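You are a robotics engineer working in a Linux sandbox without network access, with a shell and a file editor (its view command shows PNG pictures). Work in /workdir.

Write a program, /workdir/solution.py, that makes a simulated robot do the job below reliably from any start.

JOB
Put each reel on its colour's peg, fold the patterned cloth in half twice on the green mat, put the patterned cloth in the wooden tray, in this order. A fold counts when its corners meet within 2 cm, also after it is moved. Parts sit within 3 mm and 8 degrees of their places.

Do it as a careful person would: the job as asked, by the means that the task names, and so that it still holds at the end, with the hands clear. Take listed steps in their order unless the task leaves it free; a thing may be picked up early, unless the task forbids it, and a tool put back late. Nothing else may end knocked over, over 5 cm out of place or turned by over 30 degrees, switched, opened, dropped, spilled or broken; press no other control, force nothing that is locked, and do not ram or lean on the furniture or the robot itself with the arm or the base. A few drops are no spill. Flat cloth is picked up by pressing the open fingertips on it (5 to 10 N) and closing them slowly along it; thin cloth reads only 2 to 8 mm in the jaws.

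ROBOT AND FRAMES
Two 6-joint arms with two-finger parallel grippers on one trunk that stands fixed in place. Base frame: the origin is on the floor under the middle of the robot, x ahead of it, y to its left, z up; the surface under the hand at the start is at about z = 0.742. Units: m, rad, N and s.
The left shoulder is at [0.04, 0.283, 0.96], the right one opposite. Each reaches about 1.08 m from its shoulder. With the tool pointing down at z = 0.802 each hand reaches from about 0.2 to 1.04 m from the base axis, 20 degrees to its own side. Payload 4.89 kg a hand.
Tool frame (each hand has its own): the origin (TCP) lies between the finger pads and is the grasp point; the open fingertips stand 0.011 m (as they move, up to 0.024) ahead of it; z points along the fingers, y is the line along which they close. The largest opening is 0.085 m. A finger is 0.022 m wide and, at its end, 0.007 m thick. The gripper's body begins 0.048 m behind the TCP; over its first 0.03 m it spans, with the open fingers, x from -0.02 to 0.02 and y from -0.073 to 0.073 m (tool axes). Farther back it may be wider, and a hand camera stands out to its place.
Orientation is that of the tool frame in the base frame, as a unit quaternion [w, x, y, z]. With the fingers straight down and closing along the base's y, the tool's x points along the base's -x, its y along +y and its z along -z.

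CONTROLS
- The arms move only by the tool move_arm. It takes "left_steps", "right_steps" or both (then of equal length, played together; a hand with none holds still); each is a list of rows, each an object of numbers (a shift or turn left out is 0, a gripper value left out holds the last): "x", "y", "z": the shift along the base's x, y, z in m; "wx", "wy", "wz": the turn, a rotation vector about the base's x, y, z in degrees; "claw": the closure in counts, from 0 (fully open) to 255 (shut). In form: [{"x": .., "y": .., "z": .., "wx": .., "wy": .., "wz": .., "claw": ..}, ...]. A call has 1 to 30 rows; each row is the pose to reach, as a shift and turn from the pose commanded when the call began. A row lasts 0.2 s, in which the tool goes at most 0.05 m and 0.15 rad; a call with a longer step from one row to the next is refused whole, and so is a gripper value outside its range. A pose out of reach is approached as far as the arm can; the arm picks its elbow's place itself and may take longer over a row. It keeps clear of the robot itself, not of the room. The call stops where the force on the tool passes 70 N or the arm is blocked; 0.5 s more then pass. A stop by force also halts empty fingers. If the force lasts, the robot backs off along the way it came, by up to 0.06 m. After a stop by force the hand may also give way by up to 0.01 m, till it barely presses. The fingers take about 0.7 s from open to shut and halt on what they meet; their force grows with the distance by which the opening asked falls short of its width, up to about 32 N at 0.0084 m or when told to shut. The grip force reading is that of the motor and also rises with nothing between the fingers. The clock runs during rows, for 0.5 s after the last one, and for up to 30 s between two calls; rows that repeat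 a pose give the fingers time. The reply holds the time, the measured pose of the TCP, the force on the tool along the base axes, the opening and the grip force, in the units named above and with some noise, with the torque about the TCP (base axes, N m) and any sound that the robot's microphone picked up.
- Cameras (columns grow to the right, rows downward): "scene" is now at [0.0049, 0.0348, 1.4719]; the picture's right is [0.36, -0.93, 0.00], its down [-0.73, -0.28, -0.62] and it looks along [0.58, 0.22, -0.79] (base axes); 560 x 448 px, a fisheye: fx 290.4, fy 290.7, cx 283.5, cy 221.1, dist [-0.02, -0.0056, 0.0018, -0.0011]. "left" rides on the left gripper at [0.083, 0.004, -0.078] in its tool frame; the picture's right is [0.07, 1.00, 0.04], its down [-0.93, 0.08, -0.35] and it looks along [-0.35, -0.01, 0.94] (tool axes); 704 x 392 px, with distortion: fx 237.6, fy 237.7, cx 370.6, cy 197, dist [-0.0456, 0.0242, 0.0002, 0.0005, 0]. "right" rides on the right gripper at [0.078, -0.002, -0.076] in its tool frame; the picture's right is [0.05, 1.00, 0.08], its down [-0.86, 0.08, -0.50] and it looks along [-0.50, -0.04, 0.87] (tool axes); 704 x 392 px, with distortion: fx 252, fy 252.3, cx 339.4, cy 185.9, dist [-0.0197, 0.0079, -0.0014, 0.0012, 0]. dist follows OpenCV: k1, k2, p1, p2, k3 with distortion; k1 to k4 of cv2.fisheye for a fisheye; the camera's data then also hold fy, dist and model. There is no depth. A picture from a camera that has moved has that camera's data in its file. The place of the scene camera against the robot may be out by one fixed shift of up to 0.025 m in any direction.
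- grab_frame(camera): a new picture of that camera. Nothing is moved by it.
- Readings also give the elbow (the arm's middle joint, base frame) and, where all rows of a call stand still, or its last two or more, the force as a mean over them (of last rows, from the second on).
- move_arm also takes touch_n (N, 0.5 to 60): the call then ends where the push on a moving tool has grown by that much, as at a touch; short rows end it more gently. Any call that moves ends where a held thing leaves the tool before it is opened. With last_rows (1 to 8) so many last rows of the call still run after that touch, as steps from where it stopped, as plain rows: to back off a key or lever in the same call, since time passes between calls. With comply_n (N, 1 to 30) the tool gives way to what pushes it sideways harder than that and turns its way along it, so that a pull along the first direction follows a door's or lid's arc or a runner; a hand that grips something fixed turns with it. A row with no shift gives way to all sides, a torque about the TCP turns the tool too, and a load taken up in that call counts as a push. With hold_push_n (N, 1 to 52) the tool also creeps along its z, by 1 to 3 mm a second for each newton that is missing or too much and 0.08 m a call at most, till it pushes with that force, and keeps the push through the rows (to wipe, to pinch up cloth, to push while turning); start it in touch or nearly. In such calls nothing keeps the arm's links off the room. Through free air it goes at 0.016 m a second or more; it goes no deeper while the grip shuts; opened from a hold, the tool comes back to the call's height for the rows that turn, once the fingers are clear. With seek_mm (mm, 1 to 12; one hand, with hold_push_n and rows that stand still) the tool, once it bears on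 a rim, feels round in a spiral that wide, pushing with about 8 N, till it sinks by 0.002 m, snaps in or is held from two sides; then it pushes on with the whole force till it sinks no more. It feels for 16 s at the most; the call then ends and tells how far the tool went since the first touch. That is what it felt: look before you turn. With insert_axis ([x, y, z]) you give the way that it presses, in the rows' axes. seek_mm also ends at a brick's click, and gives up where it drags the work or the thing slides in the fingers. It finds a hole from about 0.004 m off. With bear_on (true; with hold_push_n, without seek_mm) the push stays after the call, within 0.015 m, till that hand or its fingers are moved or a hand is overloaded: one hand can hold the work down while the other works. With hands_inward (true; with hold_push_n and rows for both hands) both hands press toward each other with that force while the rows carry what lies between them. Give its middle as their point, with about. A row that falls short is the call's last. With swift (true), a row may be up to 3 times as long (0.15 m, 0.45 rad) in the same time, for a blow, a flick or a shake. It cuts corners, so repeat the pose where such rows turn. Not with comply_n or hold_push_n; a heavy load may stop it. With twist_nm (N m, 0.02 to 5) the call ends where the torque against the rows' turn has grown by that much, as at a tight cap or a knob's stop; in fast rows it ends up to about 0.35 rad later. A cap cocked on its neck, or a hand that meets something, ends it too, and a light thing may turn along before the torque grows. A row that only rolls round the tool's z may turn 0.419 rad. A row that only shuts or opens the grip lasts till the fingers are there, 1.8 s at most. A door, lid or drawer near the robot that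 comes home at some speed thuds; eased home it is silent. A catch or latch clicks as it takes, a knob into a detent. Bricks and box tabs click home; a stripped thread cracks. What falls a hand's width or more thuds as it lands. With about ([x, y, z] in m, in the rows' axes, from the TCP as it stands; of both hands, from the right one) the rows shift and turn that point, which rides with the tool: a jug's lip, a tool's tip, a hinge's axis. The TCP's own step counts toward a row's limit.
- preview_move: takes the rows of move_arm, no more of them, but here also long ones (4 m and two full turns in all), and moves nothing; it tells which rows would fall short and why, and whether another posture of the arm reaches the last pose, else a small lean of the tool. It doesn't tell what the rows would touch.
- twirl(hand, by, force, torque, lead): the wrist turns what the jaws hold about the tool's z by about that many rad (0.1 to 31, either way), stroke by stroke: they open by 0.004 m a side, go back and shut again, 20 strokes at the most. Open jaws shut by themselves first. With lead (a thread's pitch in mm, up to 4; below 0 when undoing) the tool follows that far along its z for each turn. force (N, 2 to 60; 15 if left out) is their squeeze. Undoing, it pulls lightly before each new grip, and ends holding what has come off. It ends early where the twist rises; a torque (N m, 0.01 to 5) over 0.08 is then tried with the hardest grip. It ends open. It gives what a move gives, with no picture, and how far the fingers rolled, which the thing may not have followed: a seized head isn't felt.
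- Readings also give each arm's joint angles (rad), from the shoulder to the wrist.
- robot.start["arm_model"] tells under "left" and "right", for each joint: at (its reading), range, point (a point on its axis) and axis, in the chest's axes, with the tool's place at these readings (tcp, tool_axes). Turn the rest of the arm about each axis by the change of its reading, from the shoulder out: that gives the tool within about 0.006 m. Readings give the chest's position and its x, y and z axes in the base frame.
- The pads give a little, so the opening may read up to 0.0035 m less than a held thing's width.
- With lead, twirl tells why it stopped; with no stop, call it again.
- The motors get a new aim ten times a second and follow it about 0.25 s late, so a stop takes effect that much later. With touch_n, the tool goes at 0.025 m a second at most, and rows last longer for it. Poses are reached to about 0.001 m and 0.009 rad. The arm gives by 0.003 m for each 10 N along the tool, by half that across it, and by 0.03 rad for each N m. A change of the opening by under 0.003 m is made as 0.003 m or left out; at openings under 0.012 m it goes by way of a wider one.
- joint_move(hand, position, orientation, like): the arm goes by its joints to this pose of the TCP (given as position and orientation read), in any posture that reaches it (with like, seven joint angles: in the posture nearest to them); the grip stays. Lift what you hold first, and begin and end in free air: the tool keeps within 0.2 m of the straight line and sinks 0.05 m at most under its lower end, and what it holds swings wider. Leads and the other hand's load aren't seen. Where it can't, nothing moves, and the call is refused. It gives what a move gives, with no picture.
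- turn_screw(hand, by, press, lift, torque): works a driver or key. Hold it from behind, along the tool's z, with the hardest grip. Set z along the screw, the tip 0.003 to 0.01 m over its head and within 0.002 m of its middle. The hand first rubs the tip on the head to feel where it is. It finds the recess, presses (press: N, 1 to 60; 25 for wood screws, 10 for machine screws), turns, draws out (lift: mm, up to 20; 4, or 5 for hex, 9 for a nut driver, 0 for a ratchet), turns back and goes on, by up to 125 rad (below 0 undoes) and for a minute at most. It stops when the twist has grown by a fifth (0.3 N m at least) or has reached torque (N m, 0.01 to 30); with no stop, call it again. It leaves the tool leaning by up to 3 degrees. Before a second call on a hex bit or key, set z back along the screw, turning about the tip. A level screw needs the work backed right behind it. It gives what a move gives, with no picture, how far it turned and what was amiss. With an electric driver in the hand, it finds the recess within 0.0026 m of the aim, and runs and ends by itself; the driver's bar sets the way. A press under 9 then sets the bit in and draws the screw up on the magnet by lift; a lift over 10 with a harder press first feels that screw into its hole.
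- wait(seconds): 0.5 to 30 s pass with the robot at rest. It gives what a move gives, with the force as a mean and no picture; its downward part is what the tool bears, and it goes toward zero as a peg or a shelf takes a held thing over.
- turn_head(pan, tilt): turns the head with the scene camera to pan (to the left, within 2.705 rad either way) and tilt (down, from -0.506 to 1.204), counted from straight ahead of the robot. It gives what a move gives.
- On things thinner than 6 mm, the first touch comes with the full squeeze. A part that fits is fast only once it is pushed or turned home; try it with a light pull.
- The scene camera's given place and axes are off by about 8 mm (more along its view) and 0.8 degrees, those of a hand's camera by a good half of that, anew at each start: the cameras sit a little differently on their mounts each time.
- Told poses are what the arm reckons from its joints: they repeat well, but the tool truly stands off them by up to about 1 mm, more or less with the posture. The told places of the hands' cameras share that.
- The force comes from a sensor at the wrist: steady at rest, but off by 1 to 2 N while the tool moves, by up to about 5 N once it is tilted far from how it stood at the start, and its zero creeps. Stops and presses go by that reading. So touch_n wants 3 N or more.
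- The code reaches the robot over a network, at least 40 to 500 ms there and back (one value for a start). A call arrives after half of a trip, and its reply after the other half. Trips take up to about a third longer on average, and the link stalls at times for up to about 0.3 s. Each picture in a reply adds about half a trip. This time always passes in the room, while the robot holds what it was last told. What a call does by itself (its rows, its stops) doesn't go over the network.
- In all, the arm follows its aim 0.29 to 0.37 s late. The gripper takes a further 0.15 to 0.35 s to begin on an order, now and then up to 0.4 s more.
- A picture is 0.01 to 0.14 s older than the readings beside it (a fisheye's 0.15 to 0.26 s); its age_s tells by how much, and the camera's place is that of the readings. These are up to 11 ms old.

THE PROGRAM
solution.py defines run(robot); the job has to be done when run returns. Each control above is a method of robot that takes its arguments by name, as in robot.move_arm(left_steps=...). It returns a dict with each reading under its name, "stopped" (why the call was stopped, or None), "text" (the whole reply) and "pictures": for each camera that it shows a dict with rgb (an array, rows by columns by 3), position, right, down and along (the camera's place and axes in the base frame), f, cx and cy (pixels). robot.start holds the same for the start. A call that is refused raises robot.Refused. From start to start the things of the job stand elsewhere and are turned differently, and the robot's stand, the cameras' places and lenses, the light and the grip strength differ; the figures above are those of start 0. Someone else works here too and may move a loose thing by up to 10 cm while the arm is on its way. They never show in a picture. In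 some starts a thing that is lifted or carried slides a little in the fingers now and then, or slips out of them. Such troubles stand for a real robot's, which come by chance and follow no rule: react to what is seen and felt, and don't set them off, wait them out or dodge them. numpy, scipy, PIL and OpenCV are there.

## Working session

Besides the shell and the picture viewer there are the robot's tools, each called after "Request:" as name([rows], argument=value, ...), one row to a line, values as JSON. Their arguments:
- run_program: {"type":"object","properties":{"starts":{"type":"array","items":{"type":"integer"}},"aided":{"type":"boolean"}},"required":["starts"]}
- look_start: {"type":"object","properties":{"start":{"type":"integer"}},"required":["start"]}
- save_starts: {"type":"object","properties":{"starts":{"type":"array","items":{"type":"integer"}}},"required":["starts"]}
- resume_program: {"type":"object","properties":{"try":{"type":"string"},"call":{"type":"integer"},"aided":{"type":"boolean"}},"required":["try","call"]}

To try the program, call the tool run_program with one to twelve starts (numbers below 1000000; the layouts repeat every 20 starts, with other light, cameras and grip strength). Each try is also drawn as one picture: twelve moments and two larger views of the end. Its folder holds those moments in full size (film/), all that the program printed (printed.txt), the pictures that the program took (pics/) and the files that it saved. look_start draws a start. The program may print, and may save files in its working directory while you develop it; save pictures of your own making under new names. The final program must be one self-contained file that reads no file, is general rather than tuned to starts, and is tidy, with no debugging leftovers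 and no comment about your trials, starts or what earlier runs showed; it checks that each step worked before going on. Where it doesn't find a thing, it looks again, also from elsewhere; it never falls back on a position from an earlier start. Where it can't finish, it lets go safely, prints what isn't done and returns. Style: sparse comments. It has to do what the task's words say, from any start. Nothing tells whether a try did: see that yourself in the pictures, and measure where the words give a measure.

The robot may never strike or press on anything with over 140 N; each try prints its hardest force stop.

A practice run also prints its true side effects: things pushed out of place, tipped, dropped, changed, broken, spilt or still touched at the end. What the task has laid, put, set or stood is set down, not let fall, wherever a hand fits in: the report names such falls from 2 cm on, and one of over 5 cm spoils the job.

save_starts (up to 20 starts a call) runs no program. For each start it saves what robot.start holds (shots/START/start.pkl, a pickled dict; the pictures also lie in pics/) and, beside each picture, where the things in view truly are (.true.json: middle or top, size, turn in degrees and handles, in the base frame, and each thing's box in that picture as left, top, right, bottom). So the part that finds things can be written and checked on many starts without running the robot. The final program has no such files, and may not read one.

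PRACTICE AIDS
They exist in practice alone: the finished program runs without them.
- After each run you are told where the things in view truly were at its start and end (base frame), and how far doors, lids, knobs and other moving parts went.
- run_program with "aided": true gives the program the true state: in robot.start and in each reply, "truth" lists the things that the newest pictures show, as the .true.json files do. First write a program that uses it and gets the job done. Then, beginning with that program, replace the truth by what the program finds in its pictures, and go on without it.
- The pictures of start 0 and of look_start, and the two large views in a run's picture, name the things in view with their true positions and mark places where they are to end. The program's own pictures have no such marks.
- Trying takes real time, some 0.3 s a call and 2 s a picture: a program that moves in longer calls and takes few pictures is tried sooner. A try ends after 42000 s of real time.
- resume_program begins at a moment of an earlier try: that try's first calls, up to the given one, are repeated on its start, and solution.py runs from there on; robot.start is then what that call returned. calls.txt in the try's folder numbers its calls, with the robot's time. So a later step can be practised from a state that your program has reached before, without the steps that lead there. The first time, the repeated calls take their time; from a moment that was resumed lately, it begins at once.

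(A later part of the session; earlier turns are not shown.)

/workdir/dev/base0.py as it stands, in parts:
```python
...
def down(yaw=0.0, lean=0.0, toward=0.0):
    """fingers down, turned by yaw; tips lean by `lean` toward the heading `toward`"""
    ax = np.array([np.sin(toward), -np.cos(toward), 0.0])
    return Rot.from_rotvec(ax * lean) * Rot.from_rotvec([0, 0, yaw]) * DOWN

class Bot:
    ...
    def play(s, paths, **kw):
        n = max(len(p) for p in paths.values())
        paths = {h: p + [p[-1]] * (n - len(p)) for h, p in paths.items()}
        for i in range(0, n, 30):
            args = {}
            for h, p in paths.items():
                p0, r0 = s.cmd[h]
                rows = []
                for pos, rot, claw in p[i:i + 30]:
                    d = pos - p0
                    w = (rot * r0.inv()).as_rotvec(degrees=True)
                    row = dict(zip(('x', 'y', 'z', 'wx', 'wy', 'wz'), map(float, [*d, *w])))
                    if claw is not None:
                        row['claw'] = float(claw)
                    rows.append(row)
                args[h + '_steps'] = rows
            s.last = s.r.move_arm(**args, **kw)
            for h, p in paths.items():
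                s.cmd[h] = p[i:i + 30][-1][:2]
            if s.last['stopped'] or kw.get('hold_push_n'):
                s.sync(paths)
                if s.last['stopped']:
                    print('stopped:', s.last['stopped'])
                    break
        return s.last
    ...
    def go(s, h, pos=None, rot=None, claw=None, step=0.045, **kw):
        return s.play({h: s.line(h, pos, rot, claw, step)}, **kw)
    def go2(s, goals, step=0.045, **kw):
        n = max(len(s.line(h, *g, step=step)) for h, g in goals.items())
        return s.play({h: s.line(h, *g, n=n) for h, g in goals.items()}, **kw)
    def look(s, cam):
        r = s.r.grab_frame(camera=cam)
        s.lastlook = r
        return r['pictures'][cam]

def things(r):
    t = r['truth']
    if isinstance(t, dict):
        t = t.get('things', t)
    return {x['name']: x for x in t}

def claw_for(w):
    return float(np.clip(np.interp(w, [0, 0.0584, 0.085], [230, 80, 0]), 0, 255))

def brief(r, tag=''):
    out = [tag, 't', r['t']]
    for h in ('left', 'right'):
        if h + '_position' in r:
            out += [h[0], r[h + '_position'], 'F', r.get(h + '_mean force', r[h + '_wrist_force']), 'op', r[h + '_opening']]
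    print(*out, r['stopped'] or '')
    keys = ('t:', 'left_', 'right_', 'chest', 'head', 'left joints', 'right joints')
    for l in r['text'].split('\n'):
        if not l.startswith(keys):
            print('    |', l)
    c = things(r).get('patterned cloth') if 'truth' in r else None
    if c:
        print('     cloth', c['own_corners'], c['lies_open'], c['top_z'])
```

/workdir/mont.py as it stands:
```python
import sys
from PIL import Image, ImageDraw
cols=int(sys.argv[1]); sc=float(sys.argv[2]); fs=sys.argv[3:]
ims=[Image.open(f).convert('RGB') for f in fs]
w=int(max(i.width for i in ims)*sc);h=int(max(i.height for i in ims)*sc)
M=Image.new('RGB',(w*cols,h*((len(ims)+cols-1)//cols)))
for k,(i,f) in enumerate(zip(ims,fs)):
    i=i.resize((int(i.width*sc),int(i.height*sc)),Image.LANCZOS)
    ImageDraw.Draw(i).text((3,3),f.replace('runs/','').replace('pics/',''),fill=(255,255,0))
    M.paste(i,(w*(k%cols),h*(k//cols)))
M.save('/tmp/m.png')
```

View /tmp/m.png

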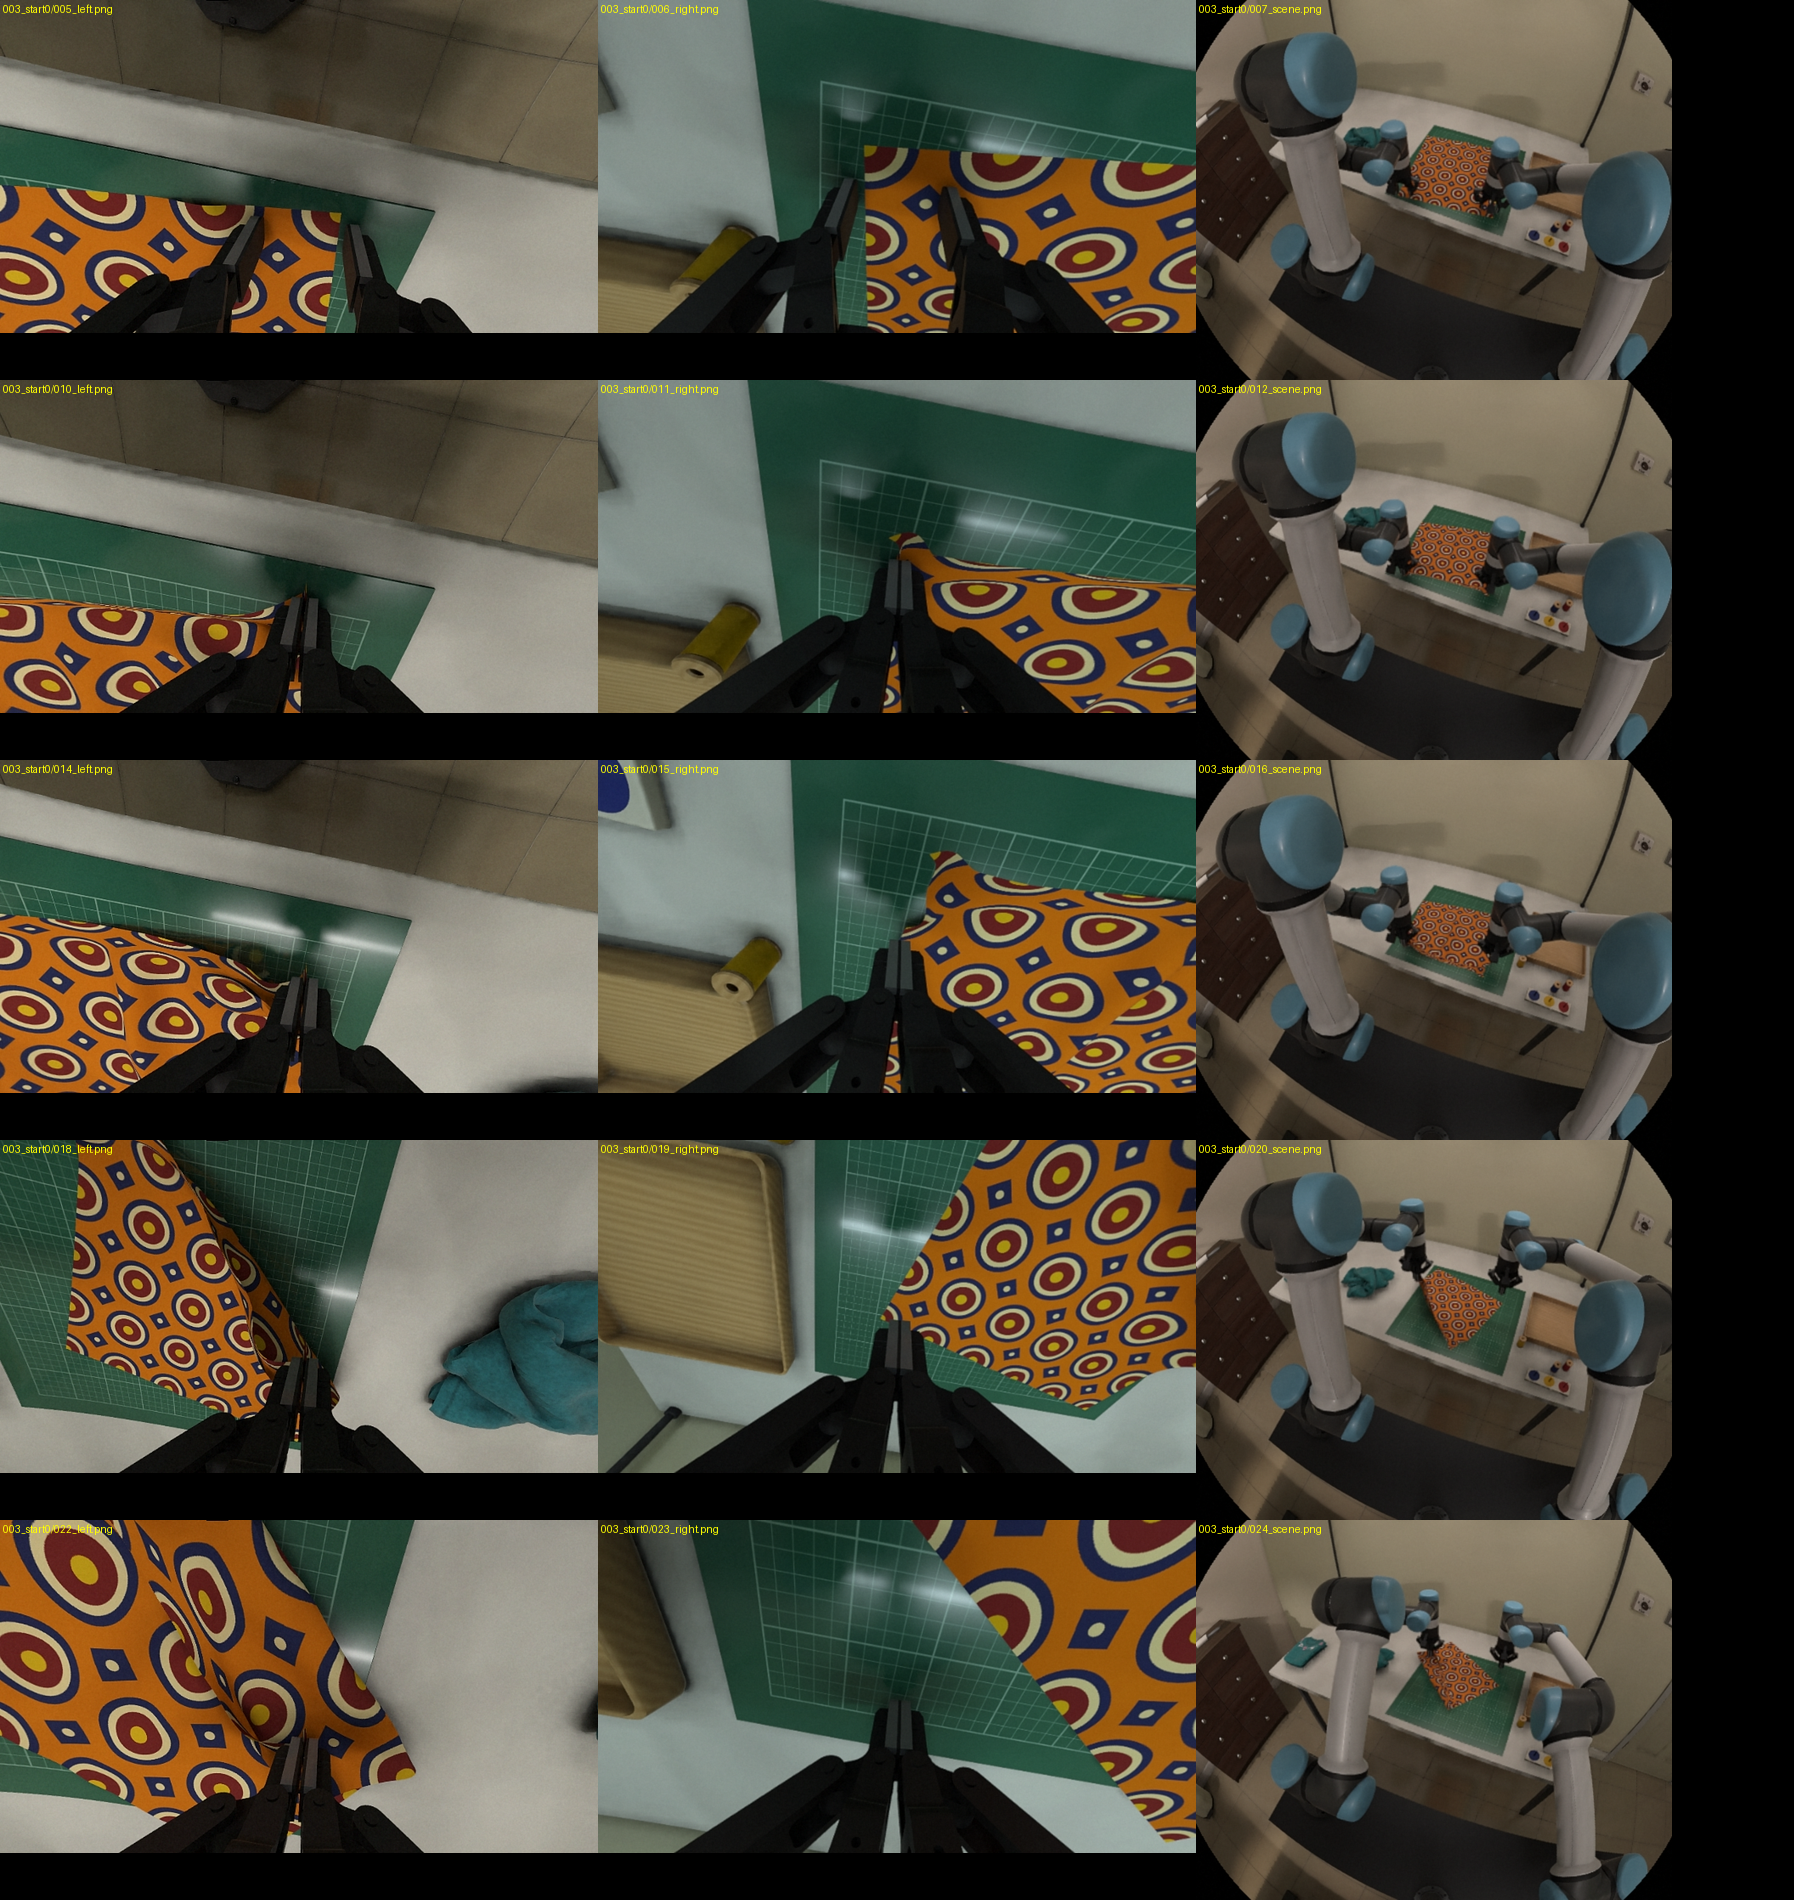

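```bash
cd /workdir; python3 - <<'E' >> dev/base0.py
import pickle
print("\nLAY =",[pickle.load(open(f'shots/{s}/start.pkl','rb'))['left_position'][:2] for s in range(20)])
print('''
def layout(robot):
    return int(np.argmin(np.linalg.norm(np.array(LAY) - robot.start['left_position'][:2], axis=1)))
Z = np.array([0, 0, 1.0]); H = ('left', 'right')
''')
E
sed -i "s/^        if not l.startswith(keys):/        if not l.startswith(keys + ('stopped',)):/; s/^                    print('stopped:', s.last\['stopped'\])/                    pass/; s/print(\*out, r\['stopped'\] or '')/print(*out, (r['stopped'] or '')[:70])/; s/\[0, 0.0584, 0.085\], \[230, 80, 0\]/[0, 0.0471, 0.052, 0.0584, 0.085], [250, 114.4, 100, 80, 0]/" dev/base0.py
cat > dev/e3.py <<'E'

def run(robot):
    b = Bot(robot)
    T = things(robot.start)
    w, d, still = {0: (0.045, 0.035, 1), 1: (0.03, 0.02, 1), 4: (0.045, 0.035, 0), 11: (0.065, 0.055, 1)}[layout(robot)]
    C = np.array(T['patterned cloth']['own_corners'])
    near = sorted(sorted(C.tolist())[:2], key=lambda p: -p[1]); far = sorted(sorted(C.tolist())[2:], key=lambda p: -p[1])
    N = dict(left=np.array(near[0]), right=np.array(near[1])); F = dict(left=np.array(far[0]), right=np.array(far[1]))
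    u = F['left'] - N['left']; u /= np.linalg.norm(u); v = np.cross([0, 0, 1], u)
    yaw = np.arctan2(u[1], u[0])
    R = dict(left=down(yaw - np.pi / 2), right=down(yaw + np.pi / 2))
    E = dict(left=N['left'] - v * 0.02, right=N['right'] + v * 0.02)
    G = {h: E[h] + u * (d - w / 2) for h in H}
    def looks(cs=H):
        for c in cs: b.look(c)
    t0 = time.time()
    b.go2({h: (G[h] + Z * 0.14, R[h], claw_for(w)) for h in H})
    brief(b.go2({h: (G[h] + Z * 0.035, R[h], claw_for(w)) for h in H}), 'above')
    for h in H:
        b.go(h, G[h], touch_n=4)
    brief(b.last, 'touch')
    brief(b.play({h: [(*b.cmd[h], None)] * 2 + [(b.cmd[h][0] + u * still * (w - x) / 2, R[h], claw_for(x)) for x in np.linspace(w, 0, 12)] + [(b.cmd[h][0] + u * still * w / 2, R[h], 255)] * 2 for h in H}, hold_push_n=7), 'pinch')
    looks(['right'])
    L = 0.36
    def arc(a):
        r = (L - 2 * d * 0.7) / 2
        return u * (L / 2 - r * np.cos(a)) + Z * (0.03 + r * 0.9 * np.sin(a))
    for k in range(4):
        brief(b.play({h: [(E[h] + arc(a), R[h], None) for a in np.linspace(k, k + 1, 8)[1:] * np.pi / 4] for h in H}), 'arc')
        looks(['right'])
    brief(b.go2({h: (None, None, claw_for(0.04)) for h in H}, step=0.02), 'open')
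    brief(b.go2({h: (b.cmd[h][0] + Z * 0.1, None, None) for h in H}, step=0.02), 'up')
    looks(['right'])
    print(time.time() - t0)
E
cat dev/base0.py dev/e3.py > solution.py
```

```text
(no output)
```

Request:
run_program(starts=[0,1,4,11], aided=true)

```text
start 0: the program ran to its end; ended at 35 s after 17 calls; force stops 0; side effects: none; picture: runs/004_start0/film.png
truly, at the start (base frame, m): blue thread reel middle [0.511, -0.238, 0.764], turned 43.0 degrees; yellow thread reel middle [0.513, -0.086, 0.764], turned -180.0 degrees; red thread reel middle [0.533, -0.286, 0.764], turned -100.0 degrees; patterned cloth middle [0.649, 0.188, 0.745], its own corners [[0.844, 0.025, 0.744], [0.814, 0.38, 0.744], [0.455, 0.352, 0.744], [0.485, -0.006, 0.744]], 100% lying open; green mat top [0.665, 0.164, 0.744], turned 87.0 degrees; order tray top [0.73, -0.232, 0.748], turned -92.0 degrees; wooden tray middle [0.73, -0.232, 0.758], turned -92.0 degrees; reel holder middle [0.453, -0.223, 0.764], turned -96.0 degrees
truly, at the end (base frame, m): blue thread reel middle [0.511, -0.238, 0.764], turned 43.0 degrees; yellow thread reel middle [0.513, -0.086, 0.764], turned -180.0 degrees; red thread reel middle [0.533, -0.286, 0.764], turned -100.0 degrees; patterned cloth middle [0.718, 0.237, 0.749], its own corners [[0.757, 0.021, 0.744], [0.911, 0.347, 0.744], [0.792, 0.373, 0.764], [0.571, 0.141, 0.759]], 62% lying open; green mat top [0.665, 0.164, 0.744], turned 87.0 degrees; order tray top [0.73, -0.232, 0.748], turned -92.0 degrees; wooden tray middle [0.73, -0.232, 0.758], turned -92.0 degrees; teal t-shirt middle [0.673, 0.628, 0.768], its own corners (two of the hem, then the upper outer ends) [[0.69, 0.619, 0.743],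 [0.659, 0.679, 0.744], [0.639, 0.716, 0.748], [0.736, 0.552, 0.743]], the middle of its top edge [0.678, 0.743, 0.744], 24% lying open
above t 5.0 l [0.4691, 0.333, 0.779] F [0.2, -0.6, 0.1] op 0.0453 r [0.4967, 0.0148, 0.7788] F [0.7, 0.1, -0.7] op 0.0453 
     cloth [[0.844, 0.025, 0.744], [0.814, 0.38, 0.744], [0.455, 0.352, 0.744], [0.485, -0.006, 0.744]] 1.0 0.751
touch t 8.7 l [0.4695, 0.3328, 0.767] F [0.5, 0.0, -0.2] op 0.0453 r [0.4967, 0.0152, 0.7669] F [0.0, 0.6, 0.2] op 0.0453 stopped in row 1 (right hand): the force on the tool changed by as muc
     cloth [[0.844, 0.025, 0.744], [0.814, 0.381, 0.744], [0.455, 0.352, 0.744], [0.486, -0.006, 0.744]] 1.0 0.751
pinch t 17.8 l [0.4918, 0.3344, 0.7691] F [-0.62, -0.17, 8.35] op 0.0016 r [0.5189, 0.0172, 0.7689] F [-0.51, -0.24, 6.19] op 0.0 
     cloth [[0.837, 0.017, 0.744], [0.813, 0.376, 0.744], [0.49, 0.353, 0.745], [0.519, 0.002, 0.744]] 0.95 0.759
arc t 20.8 l [0.5261, 0.3378, 0.8705] F [0.0, -0.3, -0.6] op 0.0016 r [0.5533, 0.0185, 0.8702] F [-0.5, 0.5, -0.6] op 0.0 
     cloth [[0.81, 0.025, 0.744], [0.808, 0.385, 0.744], [0.525, 0.356, 0.846], [0.484, 0.033, 0.744]] 0.89 0.856
arc t 23.7 l [0.6355, 0.3462, 0.9114] F [0.7, -0.6, -0.2] op 0.0016 r [0.6626, 0.0268, 0.9111] F [-0.3, 0.1, -0.5] op 0.0 
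     cloth [[0.774, 0.02, 0.744], [0.867, 0.368, 0.744], [0.634, 0.364, 0.887], [0.462, 0.115, 0.751]] 0.74 0.897
arc t 26.6 l [0.7458, 0.3545, 0.8705] F [-0.2, 0.3, 0.2] op 0.0016 r [0.7725, 0.0353, 0.8701] F [-0.1, 0.7, -0.5] op 0.0 
     cloth [[0.758, 0.021, 0.744], [0.909, 0.347, 0.744], [0.744, 0.373, 0.846], [0.543, 0.149, 0.747]] 0.66 0.856
arc t 29.5 l [0.7914, 0.3585, 0.7711] F [0.9, -0.4, 0.5] op 0.0016 r [0.8178, 0.0395, 0.7708] F [0.0, 0.4, -0.4] op 0.0 
     cloth [[0.757, 0.021, 0.744], [0.911, 0.347, 0.744], [0.79, 0.377, 0.747], [0.57, 0.142, 0.759]] 0.62 0.769
open t 31.9 l [0.7913, 0.3585, 0.7713] F [0.72, -0.51, 0.29] op 0.0407 r [0.8177, 0.0395, 0.7709] F [0.03, 0.08, -0.36] op 0.04 
     cloth [[0.757, 0.021, 0.744], [0.911, 0.347, 0.744], [0.792, 0.373, 0.764], [0.571, 0.141, 0.759]] 0.62 0.767
up t 33.9 l [0.7907, 0.3584, 0.8717] F [-0.1, 0.4, -0.4] op 0.0407 r [0.8176, 0.0396, 0.871] F [-0.5, 0.8, -0.7] op 0.04 
     cloth [[0.757, 0.021, 0.744], [0.911, 0.347, 0.744], [0.792, 0.373, 0.764], [0.571, 0.141, 0.759]] 0.62 0.767
117.33559608459473

start 1: the program ran to its end; ended at 24 s after 17 calls; force stops 0; side effects: none; picture: runs/004_start1/film.png
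truly, at the start (base frame, m): blue thread reel middle [0.503, -0.255, 0.756], turned -80.0 degrees; yellow thread reel middle [0.604, -0.213, 0.756], turned 123.0 degrees; red thread reel middle [0.538, -0.109, 0.756], turned -39.0 degrees; patterned cloth middle [0.608, 0.254, 0.739], its own corners [[0.822, 0.116, 0.738], [0.748, 0.465, 0.738], [0.395, 0.392, 0.738], [0.47, 0.041, 0.738]], 100% lying open; green mat top [0.623, 0.28, 0.738], turned 95.0 degrees; order tray top [0.765, -0.091, 0.741], turned -77.0 degrees; wooden tray middle [0.765, -0.091, 0.751], turned -77.0 degrees; glue bottle middle [0.899, 0.632, 0.824], turned 101.0 degrees; reel holder middle [0.468, -0.113, 0.756], turned -94.0 degrees
truly, at the end (base frame, m): patterned cloth middle [0.602, 0.252, 0.739], its own corners [[0.816, 0.115, 0.738], [0.738, 0.466, 0.738], [0.405, 0.389, 0.738], [0.483, 0.045, 0.738]], 100% lying open; green mat top [0.623, 0.28, 0.738], turned 95.0 degrees; order tray top [0.765, -0.091, 0.741], turned -77.0 degrees; wooden tray middle [0.765, -0.091, 0.751], turned -77.0 degrees; glue bottle middle [0.899, 0.632, 0.824], turned 101.0 degrees; teal t-shirt middle [0.567, 0.741, 0.762], its own corners (two of the hem, then the upper outer ends) [[0.586, 0.735, 0.737], [0.546, 0.79, 0.738], [0.521, 0.824, 0.742], [0.64, 0.675, 0.737]], the middle of its top edge [0.556, 0.856, 0.738], 24% lying open; reel holder middle [0.468, -0.113, 0.756], turned -94.0 degrees
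above t 4.5 l [0.4034, 0.3733, 0.7734] F [-0.6, -0.1, 1.2] op 0.0307 r [0.4705, 0.062, 0.773] F [0.1, 0.2, -0.1] op 0.0307 
     cloth [[0.822, 0.116, 0.738], [0.748, 0.465, 0.738], [0.395, 0.392, 0.738], [0.47, 0.041, 0.738]] 1.0 0.745
touch t 7.3 l [0.404, 0.3729, 0.7625] F [0.2, 0.4, 0.9] op 0.0307 r [0.4713, 0.0623, 0.7624] F [0.2, 0.0, 1.4] op 0.0307 stopped in row 1 (right hand): the force on the tool changed by as muc
     cloth [[0.822, 0.116, 0.738], [0.747, 0.467, 0.738], [0.394, 0.392, 0.738], [0.47, 0.041, 0.738]] 1.0 0.743
pinch t 12.2 l [0.4186, 0.3757, 0.7631] F [-1.36, 0.46, 7.57] op 0.0 r [0.4854, 0.0653, 0.763] F [-0.37, -0.45, 6.88] op 0.0 
     cloth [[0.816, 0.114, 0.738], [0.739, 0.466, 0.738], [0.406, 0.39, 0.738], [0.489, 0.047, 0.738]] 0.99 0.747
arc t 14.3 l [0.4599, 0.3851, 0.8719] F [-0.6, 0.2, 0.6] op 0.0 r [0.5271, 0.0724, 0.8705] F [-0.2, 0.2, -0.5] op 0.0 
     cloth [[0.816, 0.115, 0.738], [0.738, 0.466, 0.738], [0.405, 0.389, 0.738], [0.483, 0.045, 0.738]] 1.0 0.745
arc t 16.6 l [0.5753, 0.4087, 0.9156] F [-0.6, 0.2, 0.0] op 0.0 r [0.6423, 0.0968, 0.9143] F [-0.1, 0.0, 0.4] op 0.0 
     cloth [[0.816, 0.115, 0.738], [0.738, 0.466, 0.738], [0.405, 0.389, 0.738], [0.483, 0.045, 0.738]] 1.0 0.745
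arc t 18.8 l [0.6902, 0.4333, 0.8723] F [-0.1, 0.6, 0.6] op 0.0 r [0.7568, 0.1206, 0.8705] F [-0.5, -0.2, -0.6] op 0.0 
     cloth [[0.816, 0.115, 0.738], [0.738, 0.466, 0.738], [0.405, 0.389, 0.738], [0.483, 0.045, 0.738]] 1.0 0.745
arc t 21.1 l [0.7377, 0.4429, 0.7662] F [-0.1, 0.5, 0.8] op 0.0 r [0.8039, 0.1291, 0.7643] F [0.0, 0.1, -0.3] op 0.0 
     cloth [[0.816, 0.115, 0.738], [0.738, 0.466, 0.738], [0.405, 0.389, 0.738], [0.483, 0.045, 0.738]] 1.0 0.745
open t 22.8 l [0.7377, 0.443, 0.7661] F [-0.21, 0.57, 0.7] op 0.04 r [0.8039, 0.1291, 0.7645] F [0.19, 0.01, -0.05] op 0.04 
     cloth [[0.816, 0.115, 0.738], [0.738, 0.466, 0.738], [0.405, 0.389, 0.738], [0.483, 0.045, 0.738]] 1.0 0.745
up t 23.8 l [0.7375, 0.4428, 0.8068] F [-0.5, 1.2, -0.1] op 0.04 r [0.8028, 0.1286, 0.7841] F [-0.1, 0.2, -0.4] op 0.04 
    | right hand out of reach, approached as far as the arm can: row 2 (row 2: joint 3 at its end (1 is at the shoulder); short by 0.02 m and 0.0 rad)
     cloth [[0.816, 0.115, 0.738], [0.738, 0.466, 0.738], [0.405, 0.389, 0.738], [0.483, 0.045, 0.738]] 1.0 0.745
48.47232460975647

start 4: the program ran to its end; ended at 32 s after 17 calls; force stops 0; side effects: none; picture: runs/004_start4/film.png
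truly, at the start (base frame, m): blue thread reel middle [0.48, -0.326, 0.756], turned -170.0 degrees; yellow thread reel middle [0.597, -0.225, 0.756], turned 92.0 degrees; red thread reel middle [0.514, -0.054, 0.756], turned -139.0 degrees; patterned cloth middle [0.686, 0.193, 0.739], its own corners [[0.883, 0.033, 0.738], [0.849, 0.388, 0.738], [0.49, 0.355, 0.738], [0.524, -0.003, 0.738]], 100% lying open; green mat top [0.709, 0.191, 0.738], turned 87.0 degrees; order tray top [0.77, -0.222, 0.741], turned -100.0 degrees; reel holder middle [0.485, -0.194, 0.756], turned -87.0 degrees; wooden tray middle [0.77, -0.222, 0.752], turned -100.0 degrees
truly, at the end (base frame, m): yellow thread reel middle [0.597, -0.225, 0.756], turned 92.0 degrees; red thread reel middle [0.514, -0.054, 0.756], turned -139.0 degrees; patterned cloth middle [0.752, 0.242, 0.742], its own corners [[0.783, 0.024, 0.738], [0.949, 0.343, 0.738], [0.83, 0.38, 0.755], [0.6, 0.154, 0.74]], 63% lying open; green mat top [0.709, 0.191, 0.738], turned 87.0 degrees; order tray top [0.77, -0.222, 0.741], turned -100.0 degrees; spray bottle middle [0.951, 0.601, 0.871], turned 45.0 degrees; wooden tray middle [0.77, -0.222, 0.752], turned -100.0 degrees; teal t-shirt middle [0.72, 0.655, 0.762], its own corners (two of the hem, then the upper outer ends) [[0.737, 0.647, 0.737], [0.706, 0.707, 0.737], [0.686, 0.744, 0.741], [0.782, 0.579, 0.737]], the middle of its top edge [0.725, 0.77, 0.737], 24% lying open; reel holder middle [0.485, -0.194, 0.756], turned -87.0 degrees
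above t 4.7 l [0.5042, 0.3362, 0.7727] F [0.1, -0.2, 0.6] op 0.0452 r [0.5344, 0.018, 0.7729] F [0.1, 0.5, 0.0] op 0.0452 
     cloth [[0.883, 0.033, 0.738], [0.849, 0.388, 0.738], [0.49, 0.355, 0.738], [0.524, -0.003, 0.738]] 1.0 0.745
touch t 8.0 l [0.5042, 0.3364, 0.7605] F [0.2, -0.4, 0.1] op 0.0452 r [0.5352, 0.0185, 0.7604] F [0.0, 0.0, 1.1] op 0.0452 stopped in row 1 (right hand): the force on the tool changed by as muc
     cloth [[0.883, 0.033, 0.738], [0.848, 0.389, 0.738], [0.49, 0.355, 0.738], [0.525, -0.003, 0.738]] 1.0 0.744
pinch t 19.0 l [0.5046, 0.3359, 0.7626] F [0.29, -0.26, 7.47] op 0.0021 r [0.5348, 0.0183, 0.7628] F [0.89, 0.06, 7.26] op 0.0011 
     cloth [[0.858, 0.028, 0.738], [0.825, 0.385, 0.738], [0.504, 0.353, 0.738], [0.534, 0.003, 0.738]] 0.96 0.752
arc t 21.4 l [0.561, 0.342, 0.8646] F [0.3, -0.4, -0.5] op 0.0021 r [0.5919, 0.023, 0.8631] F [-0.3, 0.1, 0.0] op 0.0 
     cloth [[0.837, 0.024, 0.738], [0.845, 0.383, 0.738], [0.559, 0.358, 0.84], [0.505, 0.038, 0.738]] 0.9 0.846
arc t 23.8 l [0.671, 0.3517, 0.9051] F [0.0, -0.8, -0.6] op 0.0021 r [0.7009, 0.0336, 0.9044] F [0.1, 0.4, 0.2] op 0.0 
     cloth [[0.799, 0.022, 0.738], [0.905, 0.366, 0.738], [0.669, 0.368, 0.881], [0.485, 0.129, 0.741]] 0.75 0.886
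arc t 26.3 l [0.7801, 0.3624, 0.8648] F [-0.3, -1.0, -1.3] op 0.0021 r [0.8103, 0.043, 0.8638] F [-0.4, 0.9, 0.3] op 0.0 
     cloth [[0.783, 0.024, 0.738], [0.945, 0.345, 0.738], [0.779, 0.379, 0.84], [0.579, 0.151, 0.739]] 0.66 0.846
arc t 28.7 l [0.8261, 0.3662, 0.7662] F [-0.2, -0.4, -0.3] op 0.0021 r [0.8559, 0.0474, 0.7647] F [0.0, 0.7, 1.2] op 0.0 
     cloth [[0.783, 0.024, 0.738], [0.95, 0.343, 0.738], [0.824, 0.383, 0.742], [0.6, 0.155, 0.74]] 0.63 0.762
open t 30.5 l [0.826, 0.3662, 0.766] F [-0.08, -0.5, -0.28] op 0.0401 r [0.8558, 0.0473, 0.7644] F [0.06, 0.58, 0.84] op 0.0401 
     cloth [[0.783, 0.024, 0.738], [0.949, 0.343, 0.738], [0.83, 0.38, 0.755], [0.6, 0.154, 0.74]] 0.63 0.76
up t 32.1 l [0.8256, 0.366, 0.8457] F [-0.2, -0.5, -0.2] op 0.0401 r [0.854, 0.0467, 0.824] F [0.2, 0.3, -0.1] op 0.0401 
    | right hand out of reach, approached as far as the arm can: row 4 (row 4: joint 3 at its end (1 is at the shoulder); short by 0.02 m and 0.0 rad)
     cloth [[0.783, 0.024, 0.738], [0.949, 0.343, 0.738], [0.83, 0.38, 0.755], [0.6, 0.154, 0.74]] 0.63 0.76
98.93994283676147

start 11: the program crashed; ended at 19 s after 9 calls; force stops 0; side effects: wax print is still touched; picture: runs/004_start11/film.png
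truly, at the start (base frame, m): blue thread reel middle [0.537, -0.279, 0.761], turned 87.0 degrees; yellow thread reel middle [0.49, -0.426, 0.761], turned 171.0 degrees; red thread reel middle [0.517, -0.359, 0.761], turned -63.0 degrees; patterned cloth middle [0.656, 0.022, 0.743], its own corners [[0.828, -0.165, 0.742], [0.845, 0.191, 0.742], [0.485, 0.209, 0.742], [0.469, -0.15, 0.742]], 100% lying open; green mat top [0.664, 0.051, 0.742], turned 85.0 degrees; order tray top [0.7, -0.332, 0.745], turned -99.0 degrees; reel holder middle [0.437, -0.323, 0.761], turned -95.0 degrees; wooden tray middle [0.7, -0.332, 0.756], turned -99.0 degrees
truly, at the end (base frame, m): blue thread reel middle [0.537, -0.279, 0.761], turned 87.0 degrees; yellow thread reel middle [0.49, -0.426, 0.761], turned 171.0 degrees; red thread reel middle [0.517, -0.359, 0.761], turned -63.0 degrees; patterned cloth middle [0.648, 0.029, 0.747], its own corners [[0.819, -0.155, 0.742], [0.828, 0.205, 0.742], [0.526, 0.205, 0.775], [0.505, -0.137, 0.742]], 91% lying open; green mat top [0.664, 0.051, 0.742], turned 85.0 degrees; order tray top [0.7, -0.332, 0.745], turned -99.0 degrees; reel holder middle [0.437, -0.323, 0.761], turned -95.0 degrees; wooden tray middle [0.7, -0.332, 0.756], turned -99.0 degrees; teal t-shirt middle [0.693, 0.515, 0.766], its own corners (two of the hem, then the upper outer ends) [[0.71, 0.505, 0.741], [0.681, 0.566, 0.741], [0.663, 0.604, 0.745], [0.752, 0.436, 0.741]], the middle of its top edge [0.702, 0.629, 0.741], 24% lying open
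above t 5.2 l [0.5063, 0.1871, 0.7771] F [0.2, 0.9, 0.4] op 0.0653 r [0.4922, -0.1325, 0.7773] F [0.0, 0.7, -0.6] op 0.0653 
     cloth [[0.828, -0.165, 0.742], [0.845, 0.191, 0.742], [0.485, 0.209, 0.742], [0.469, -0.15, 0.742]] 1.0 0.749
touch t 8.6 l [0.5068, 0.1871, 0.7607] F [-1.0, 0.4, 0.7] op 0.0653 r [0.493, -0.1324, 0.7605] F [0.6, 0.2, 0.7] op 0.0653 stopped in row 1 (right hand): the force on the tool changed by as muc
     cloth [[0.828, -0.166, 0.742], [0.845, 0.191, 0.742], [0.485, 0.21, 0.742], [0.468, -0.15, 0.742]] 1.0 0.748
pinch t 17.3 l [0.5395, 0.1852, 0.7669] F [-1.07, 0.46, 6.32] op 0.0016 r [0.5245, -0.1345, 0.7668] F [-0.88, 0.19, 7.14] op 0.0 
     cloth [[0.824, -0.171, 0.742], [0.846, 0.187, 0.742], [0.54, 0.203, 0.742], [0.523, -0.146, 0.742]] 0.89 0.766
arc t 18.4 l [0.5264, 0.1873, 0.8022] F [-0.6, 1.1, -0.2] op 0.0016 r [0.5131, -0.1317, 0.802] F [-0.2, 0.2, -0.7] op 0.0 stopped in row 3 (right hand): the held thing left the tool; the comma
     cloth [[0.819, -0.155, 0.742], [0.828, 0.205, 0.742], [0.526, 0.205, 0.775], [0.504, -0.137, 0.742]] 0.91 0.788
Traceback (most recent call last):
  File "solution.py", line 126, in run
    brief(b.play({h: [(E[h] + arc(a), R[h], None) for a in np.linspace(k, k + 1, 8)[1:] * np.pi / 4] for h in H}), 'arc')
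          ~~~~~~^^^^^^^^^^^^^^^^^^^^^^^^^^^^^^^^^^^^^^^^^^^^^^^^^^^^^^^^^^^^^^^^^^^^^^^^^^^^^^^^^^^^^^^^^^^^^^^^^
  File "solution.py", line 43, in play
    s.last = s.r.move_arm(**args, **kw)
             ~~~~~~~~~~~~^^^^^^^^^^^^^^
Refused: row 1 steps farther than a row can; nothing moved
```

```bash
cd /workdir; python3 mont.py 2 1 $(for s in 0 4 11; do ls runs/004_start$s/pics/*right.png | sed -n 2,3p; done)
```

```text
(no output)
```

View /tmp/m.png

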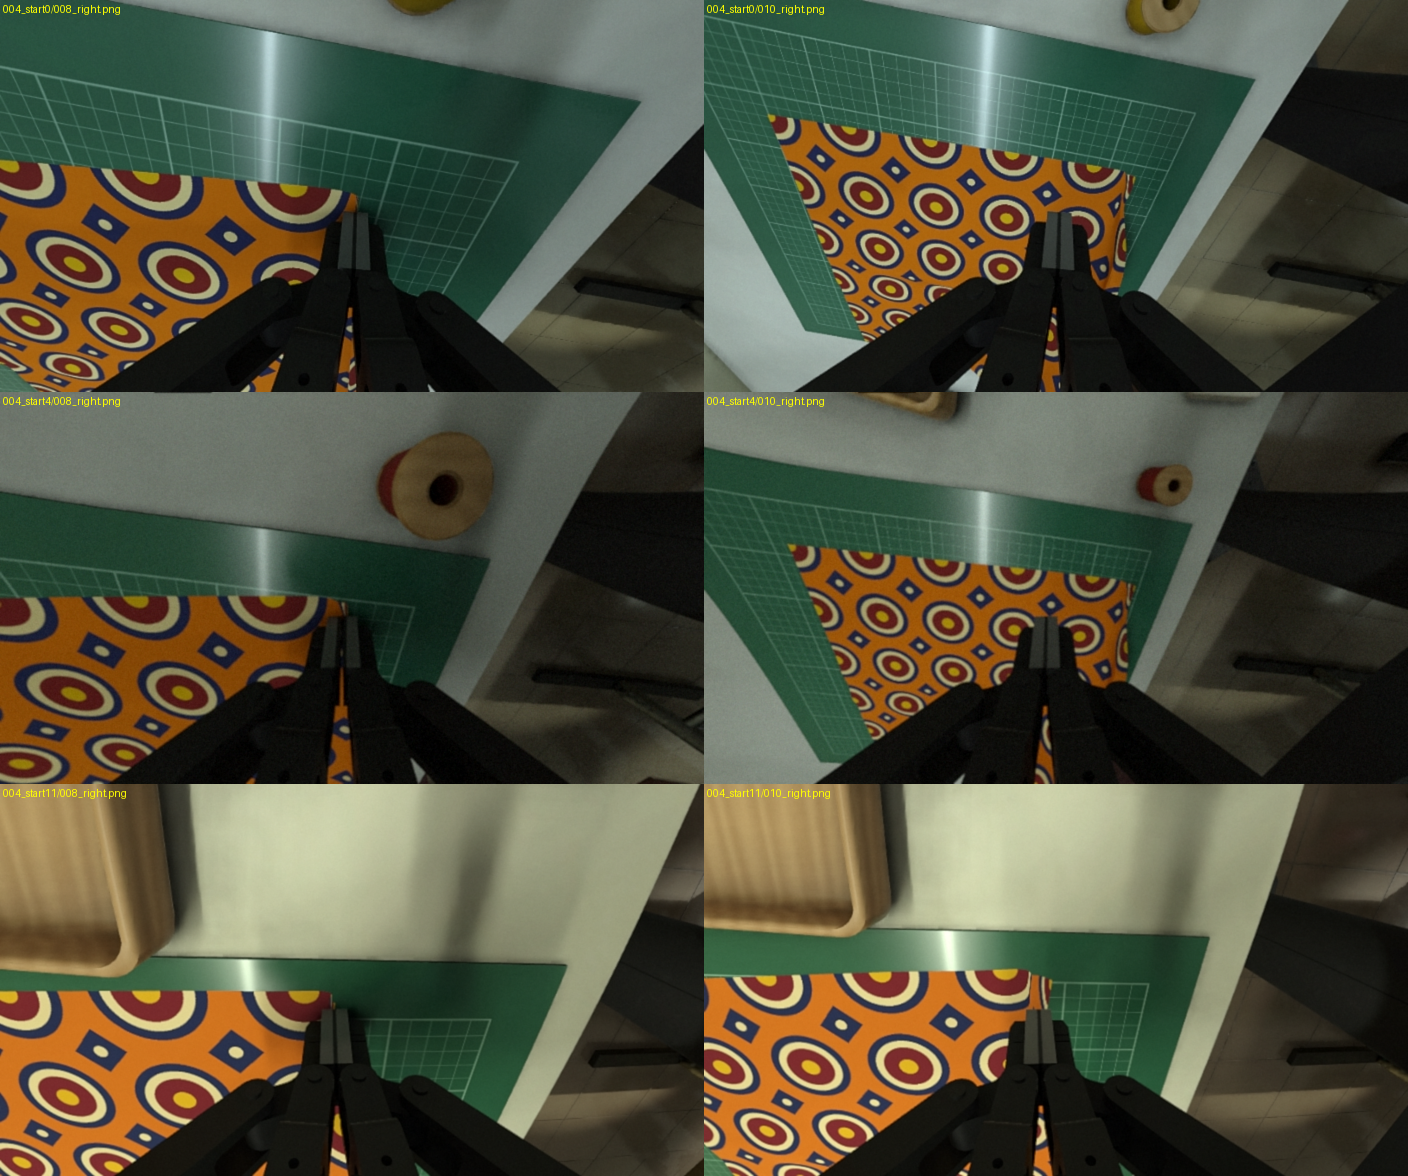

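```bash
cd /workdir; python3 - <<'E'
s=open('dev/base0.py').read()
import re
s=re.sub(r"return float\(np.clip\(np.interp.*","return float(np.clip(255 * (1 - w / 0.085), 0, 255))",s)
s+='''
import builtins
def print(*a):
    with open('log.txt', 'a') as f:
        builtins.print(*a, file=f)
'''
open('dev/base0.py','w').write(s)
E
cat > dev/e4.py <<'E'

def run(robot):
    b = Bot(robot)
    T = things(robot.start)
    w, d, still, side, final, push, order = {
      0: (0.045, 0.035, 1, 0.02, 255, 7, ['right', 'left']),
      1: (0.045, 0.035, 1, 0.02, 252, 7, ['left', 'right']),
      4: (0.045, 0.035, 1, 0.035, 255, 7, ['left', 'right']),
      11: (0.045, 0.06, 1, 0.02, 255, 7, ['left', 'right']),
      13: (0.045, 0.035, 1, 0.008, 255, 7, ['left', 'right']),
      12: (0.045, 0.035, 1, 0.02, 255, 10, ['left', 'right']),
      8: (0.045, 0.035, 1, 0.02, 255, 5, ['left', 'right']),
      15: (0.045, 0.035, 1, 0.02, 248, 7, ['left', 'right']),
      }[layout(robot)]
    C = np.array(T['patterned cloth']['own_corners'])
    near = sorted(sorted(C.tolist())[:2], key=lambda p: -p[1]); far = sorted(sorted(C.tolist())[2:], key=lambda p: -p[1])
    N = dict(left=np.array(near[0]), right=np.array(near[1])); F = dict(left=np.array(far[0]), right=np.array(far[1]))
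    u = F['left'] - N['left']; u /= np.linalg.norm(u); v = np.cross([0, 0, 1], u)
    yaw = np.arctan2(u[1], u[0])
    R = dict(left=down(yaw - np.pi / 2), right=down(yaw + np.pi / 2))
    E = dict(left=N['left'] - v * side, right=N['right'] + v * side)
    G = {h: E[h] + u * (d - w / 2) for h in H}
    t0 = time.time()
    b.go2({h: (G[h] + Z * 0.14, R[h], claw_for(w)) for h in H})
    b.go2({h: (G[h] + Z * 0.035, R[h], claw_for(w)) for h in H})
    for h in order:
        b.go(h, G[h], touch_n=4)
        wf = 0.085 * (1 - final / 255)
        brief(b.play({h: [(*b.cmd[h], None)] * 2 + [(b.cmd[h][0] + u * still * (w - x) / 2, R[h], claw_for(x)) for x in np.linspace(w, wf, 11)] + [(b.cmd[h][0] + u * still * (w - wf) / 2, R[h], final)] * 2}, hold_push_n=push), 'pinch')
    brief(b.go2({h: (b.cmd[h][0] + Z * 0.04 + u * 0.01, None, None) for h in H}, step=0.01), 'up')
    brief(b.go2({h: (b.cmd[h][0] + Z * 0.06 + u * 0.04, None, None) for h in H}, step=0.02), 'up')
    b.look('right')
    print(time.time() - t0)
E
cat dev/base0.py dev/e4.py > solution.py
```

```text
(no output)
```

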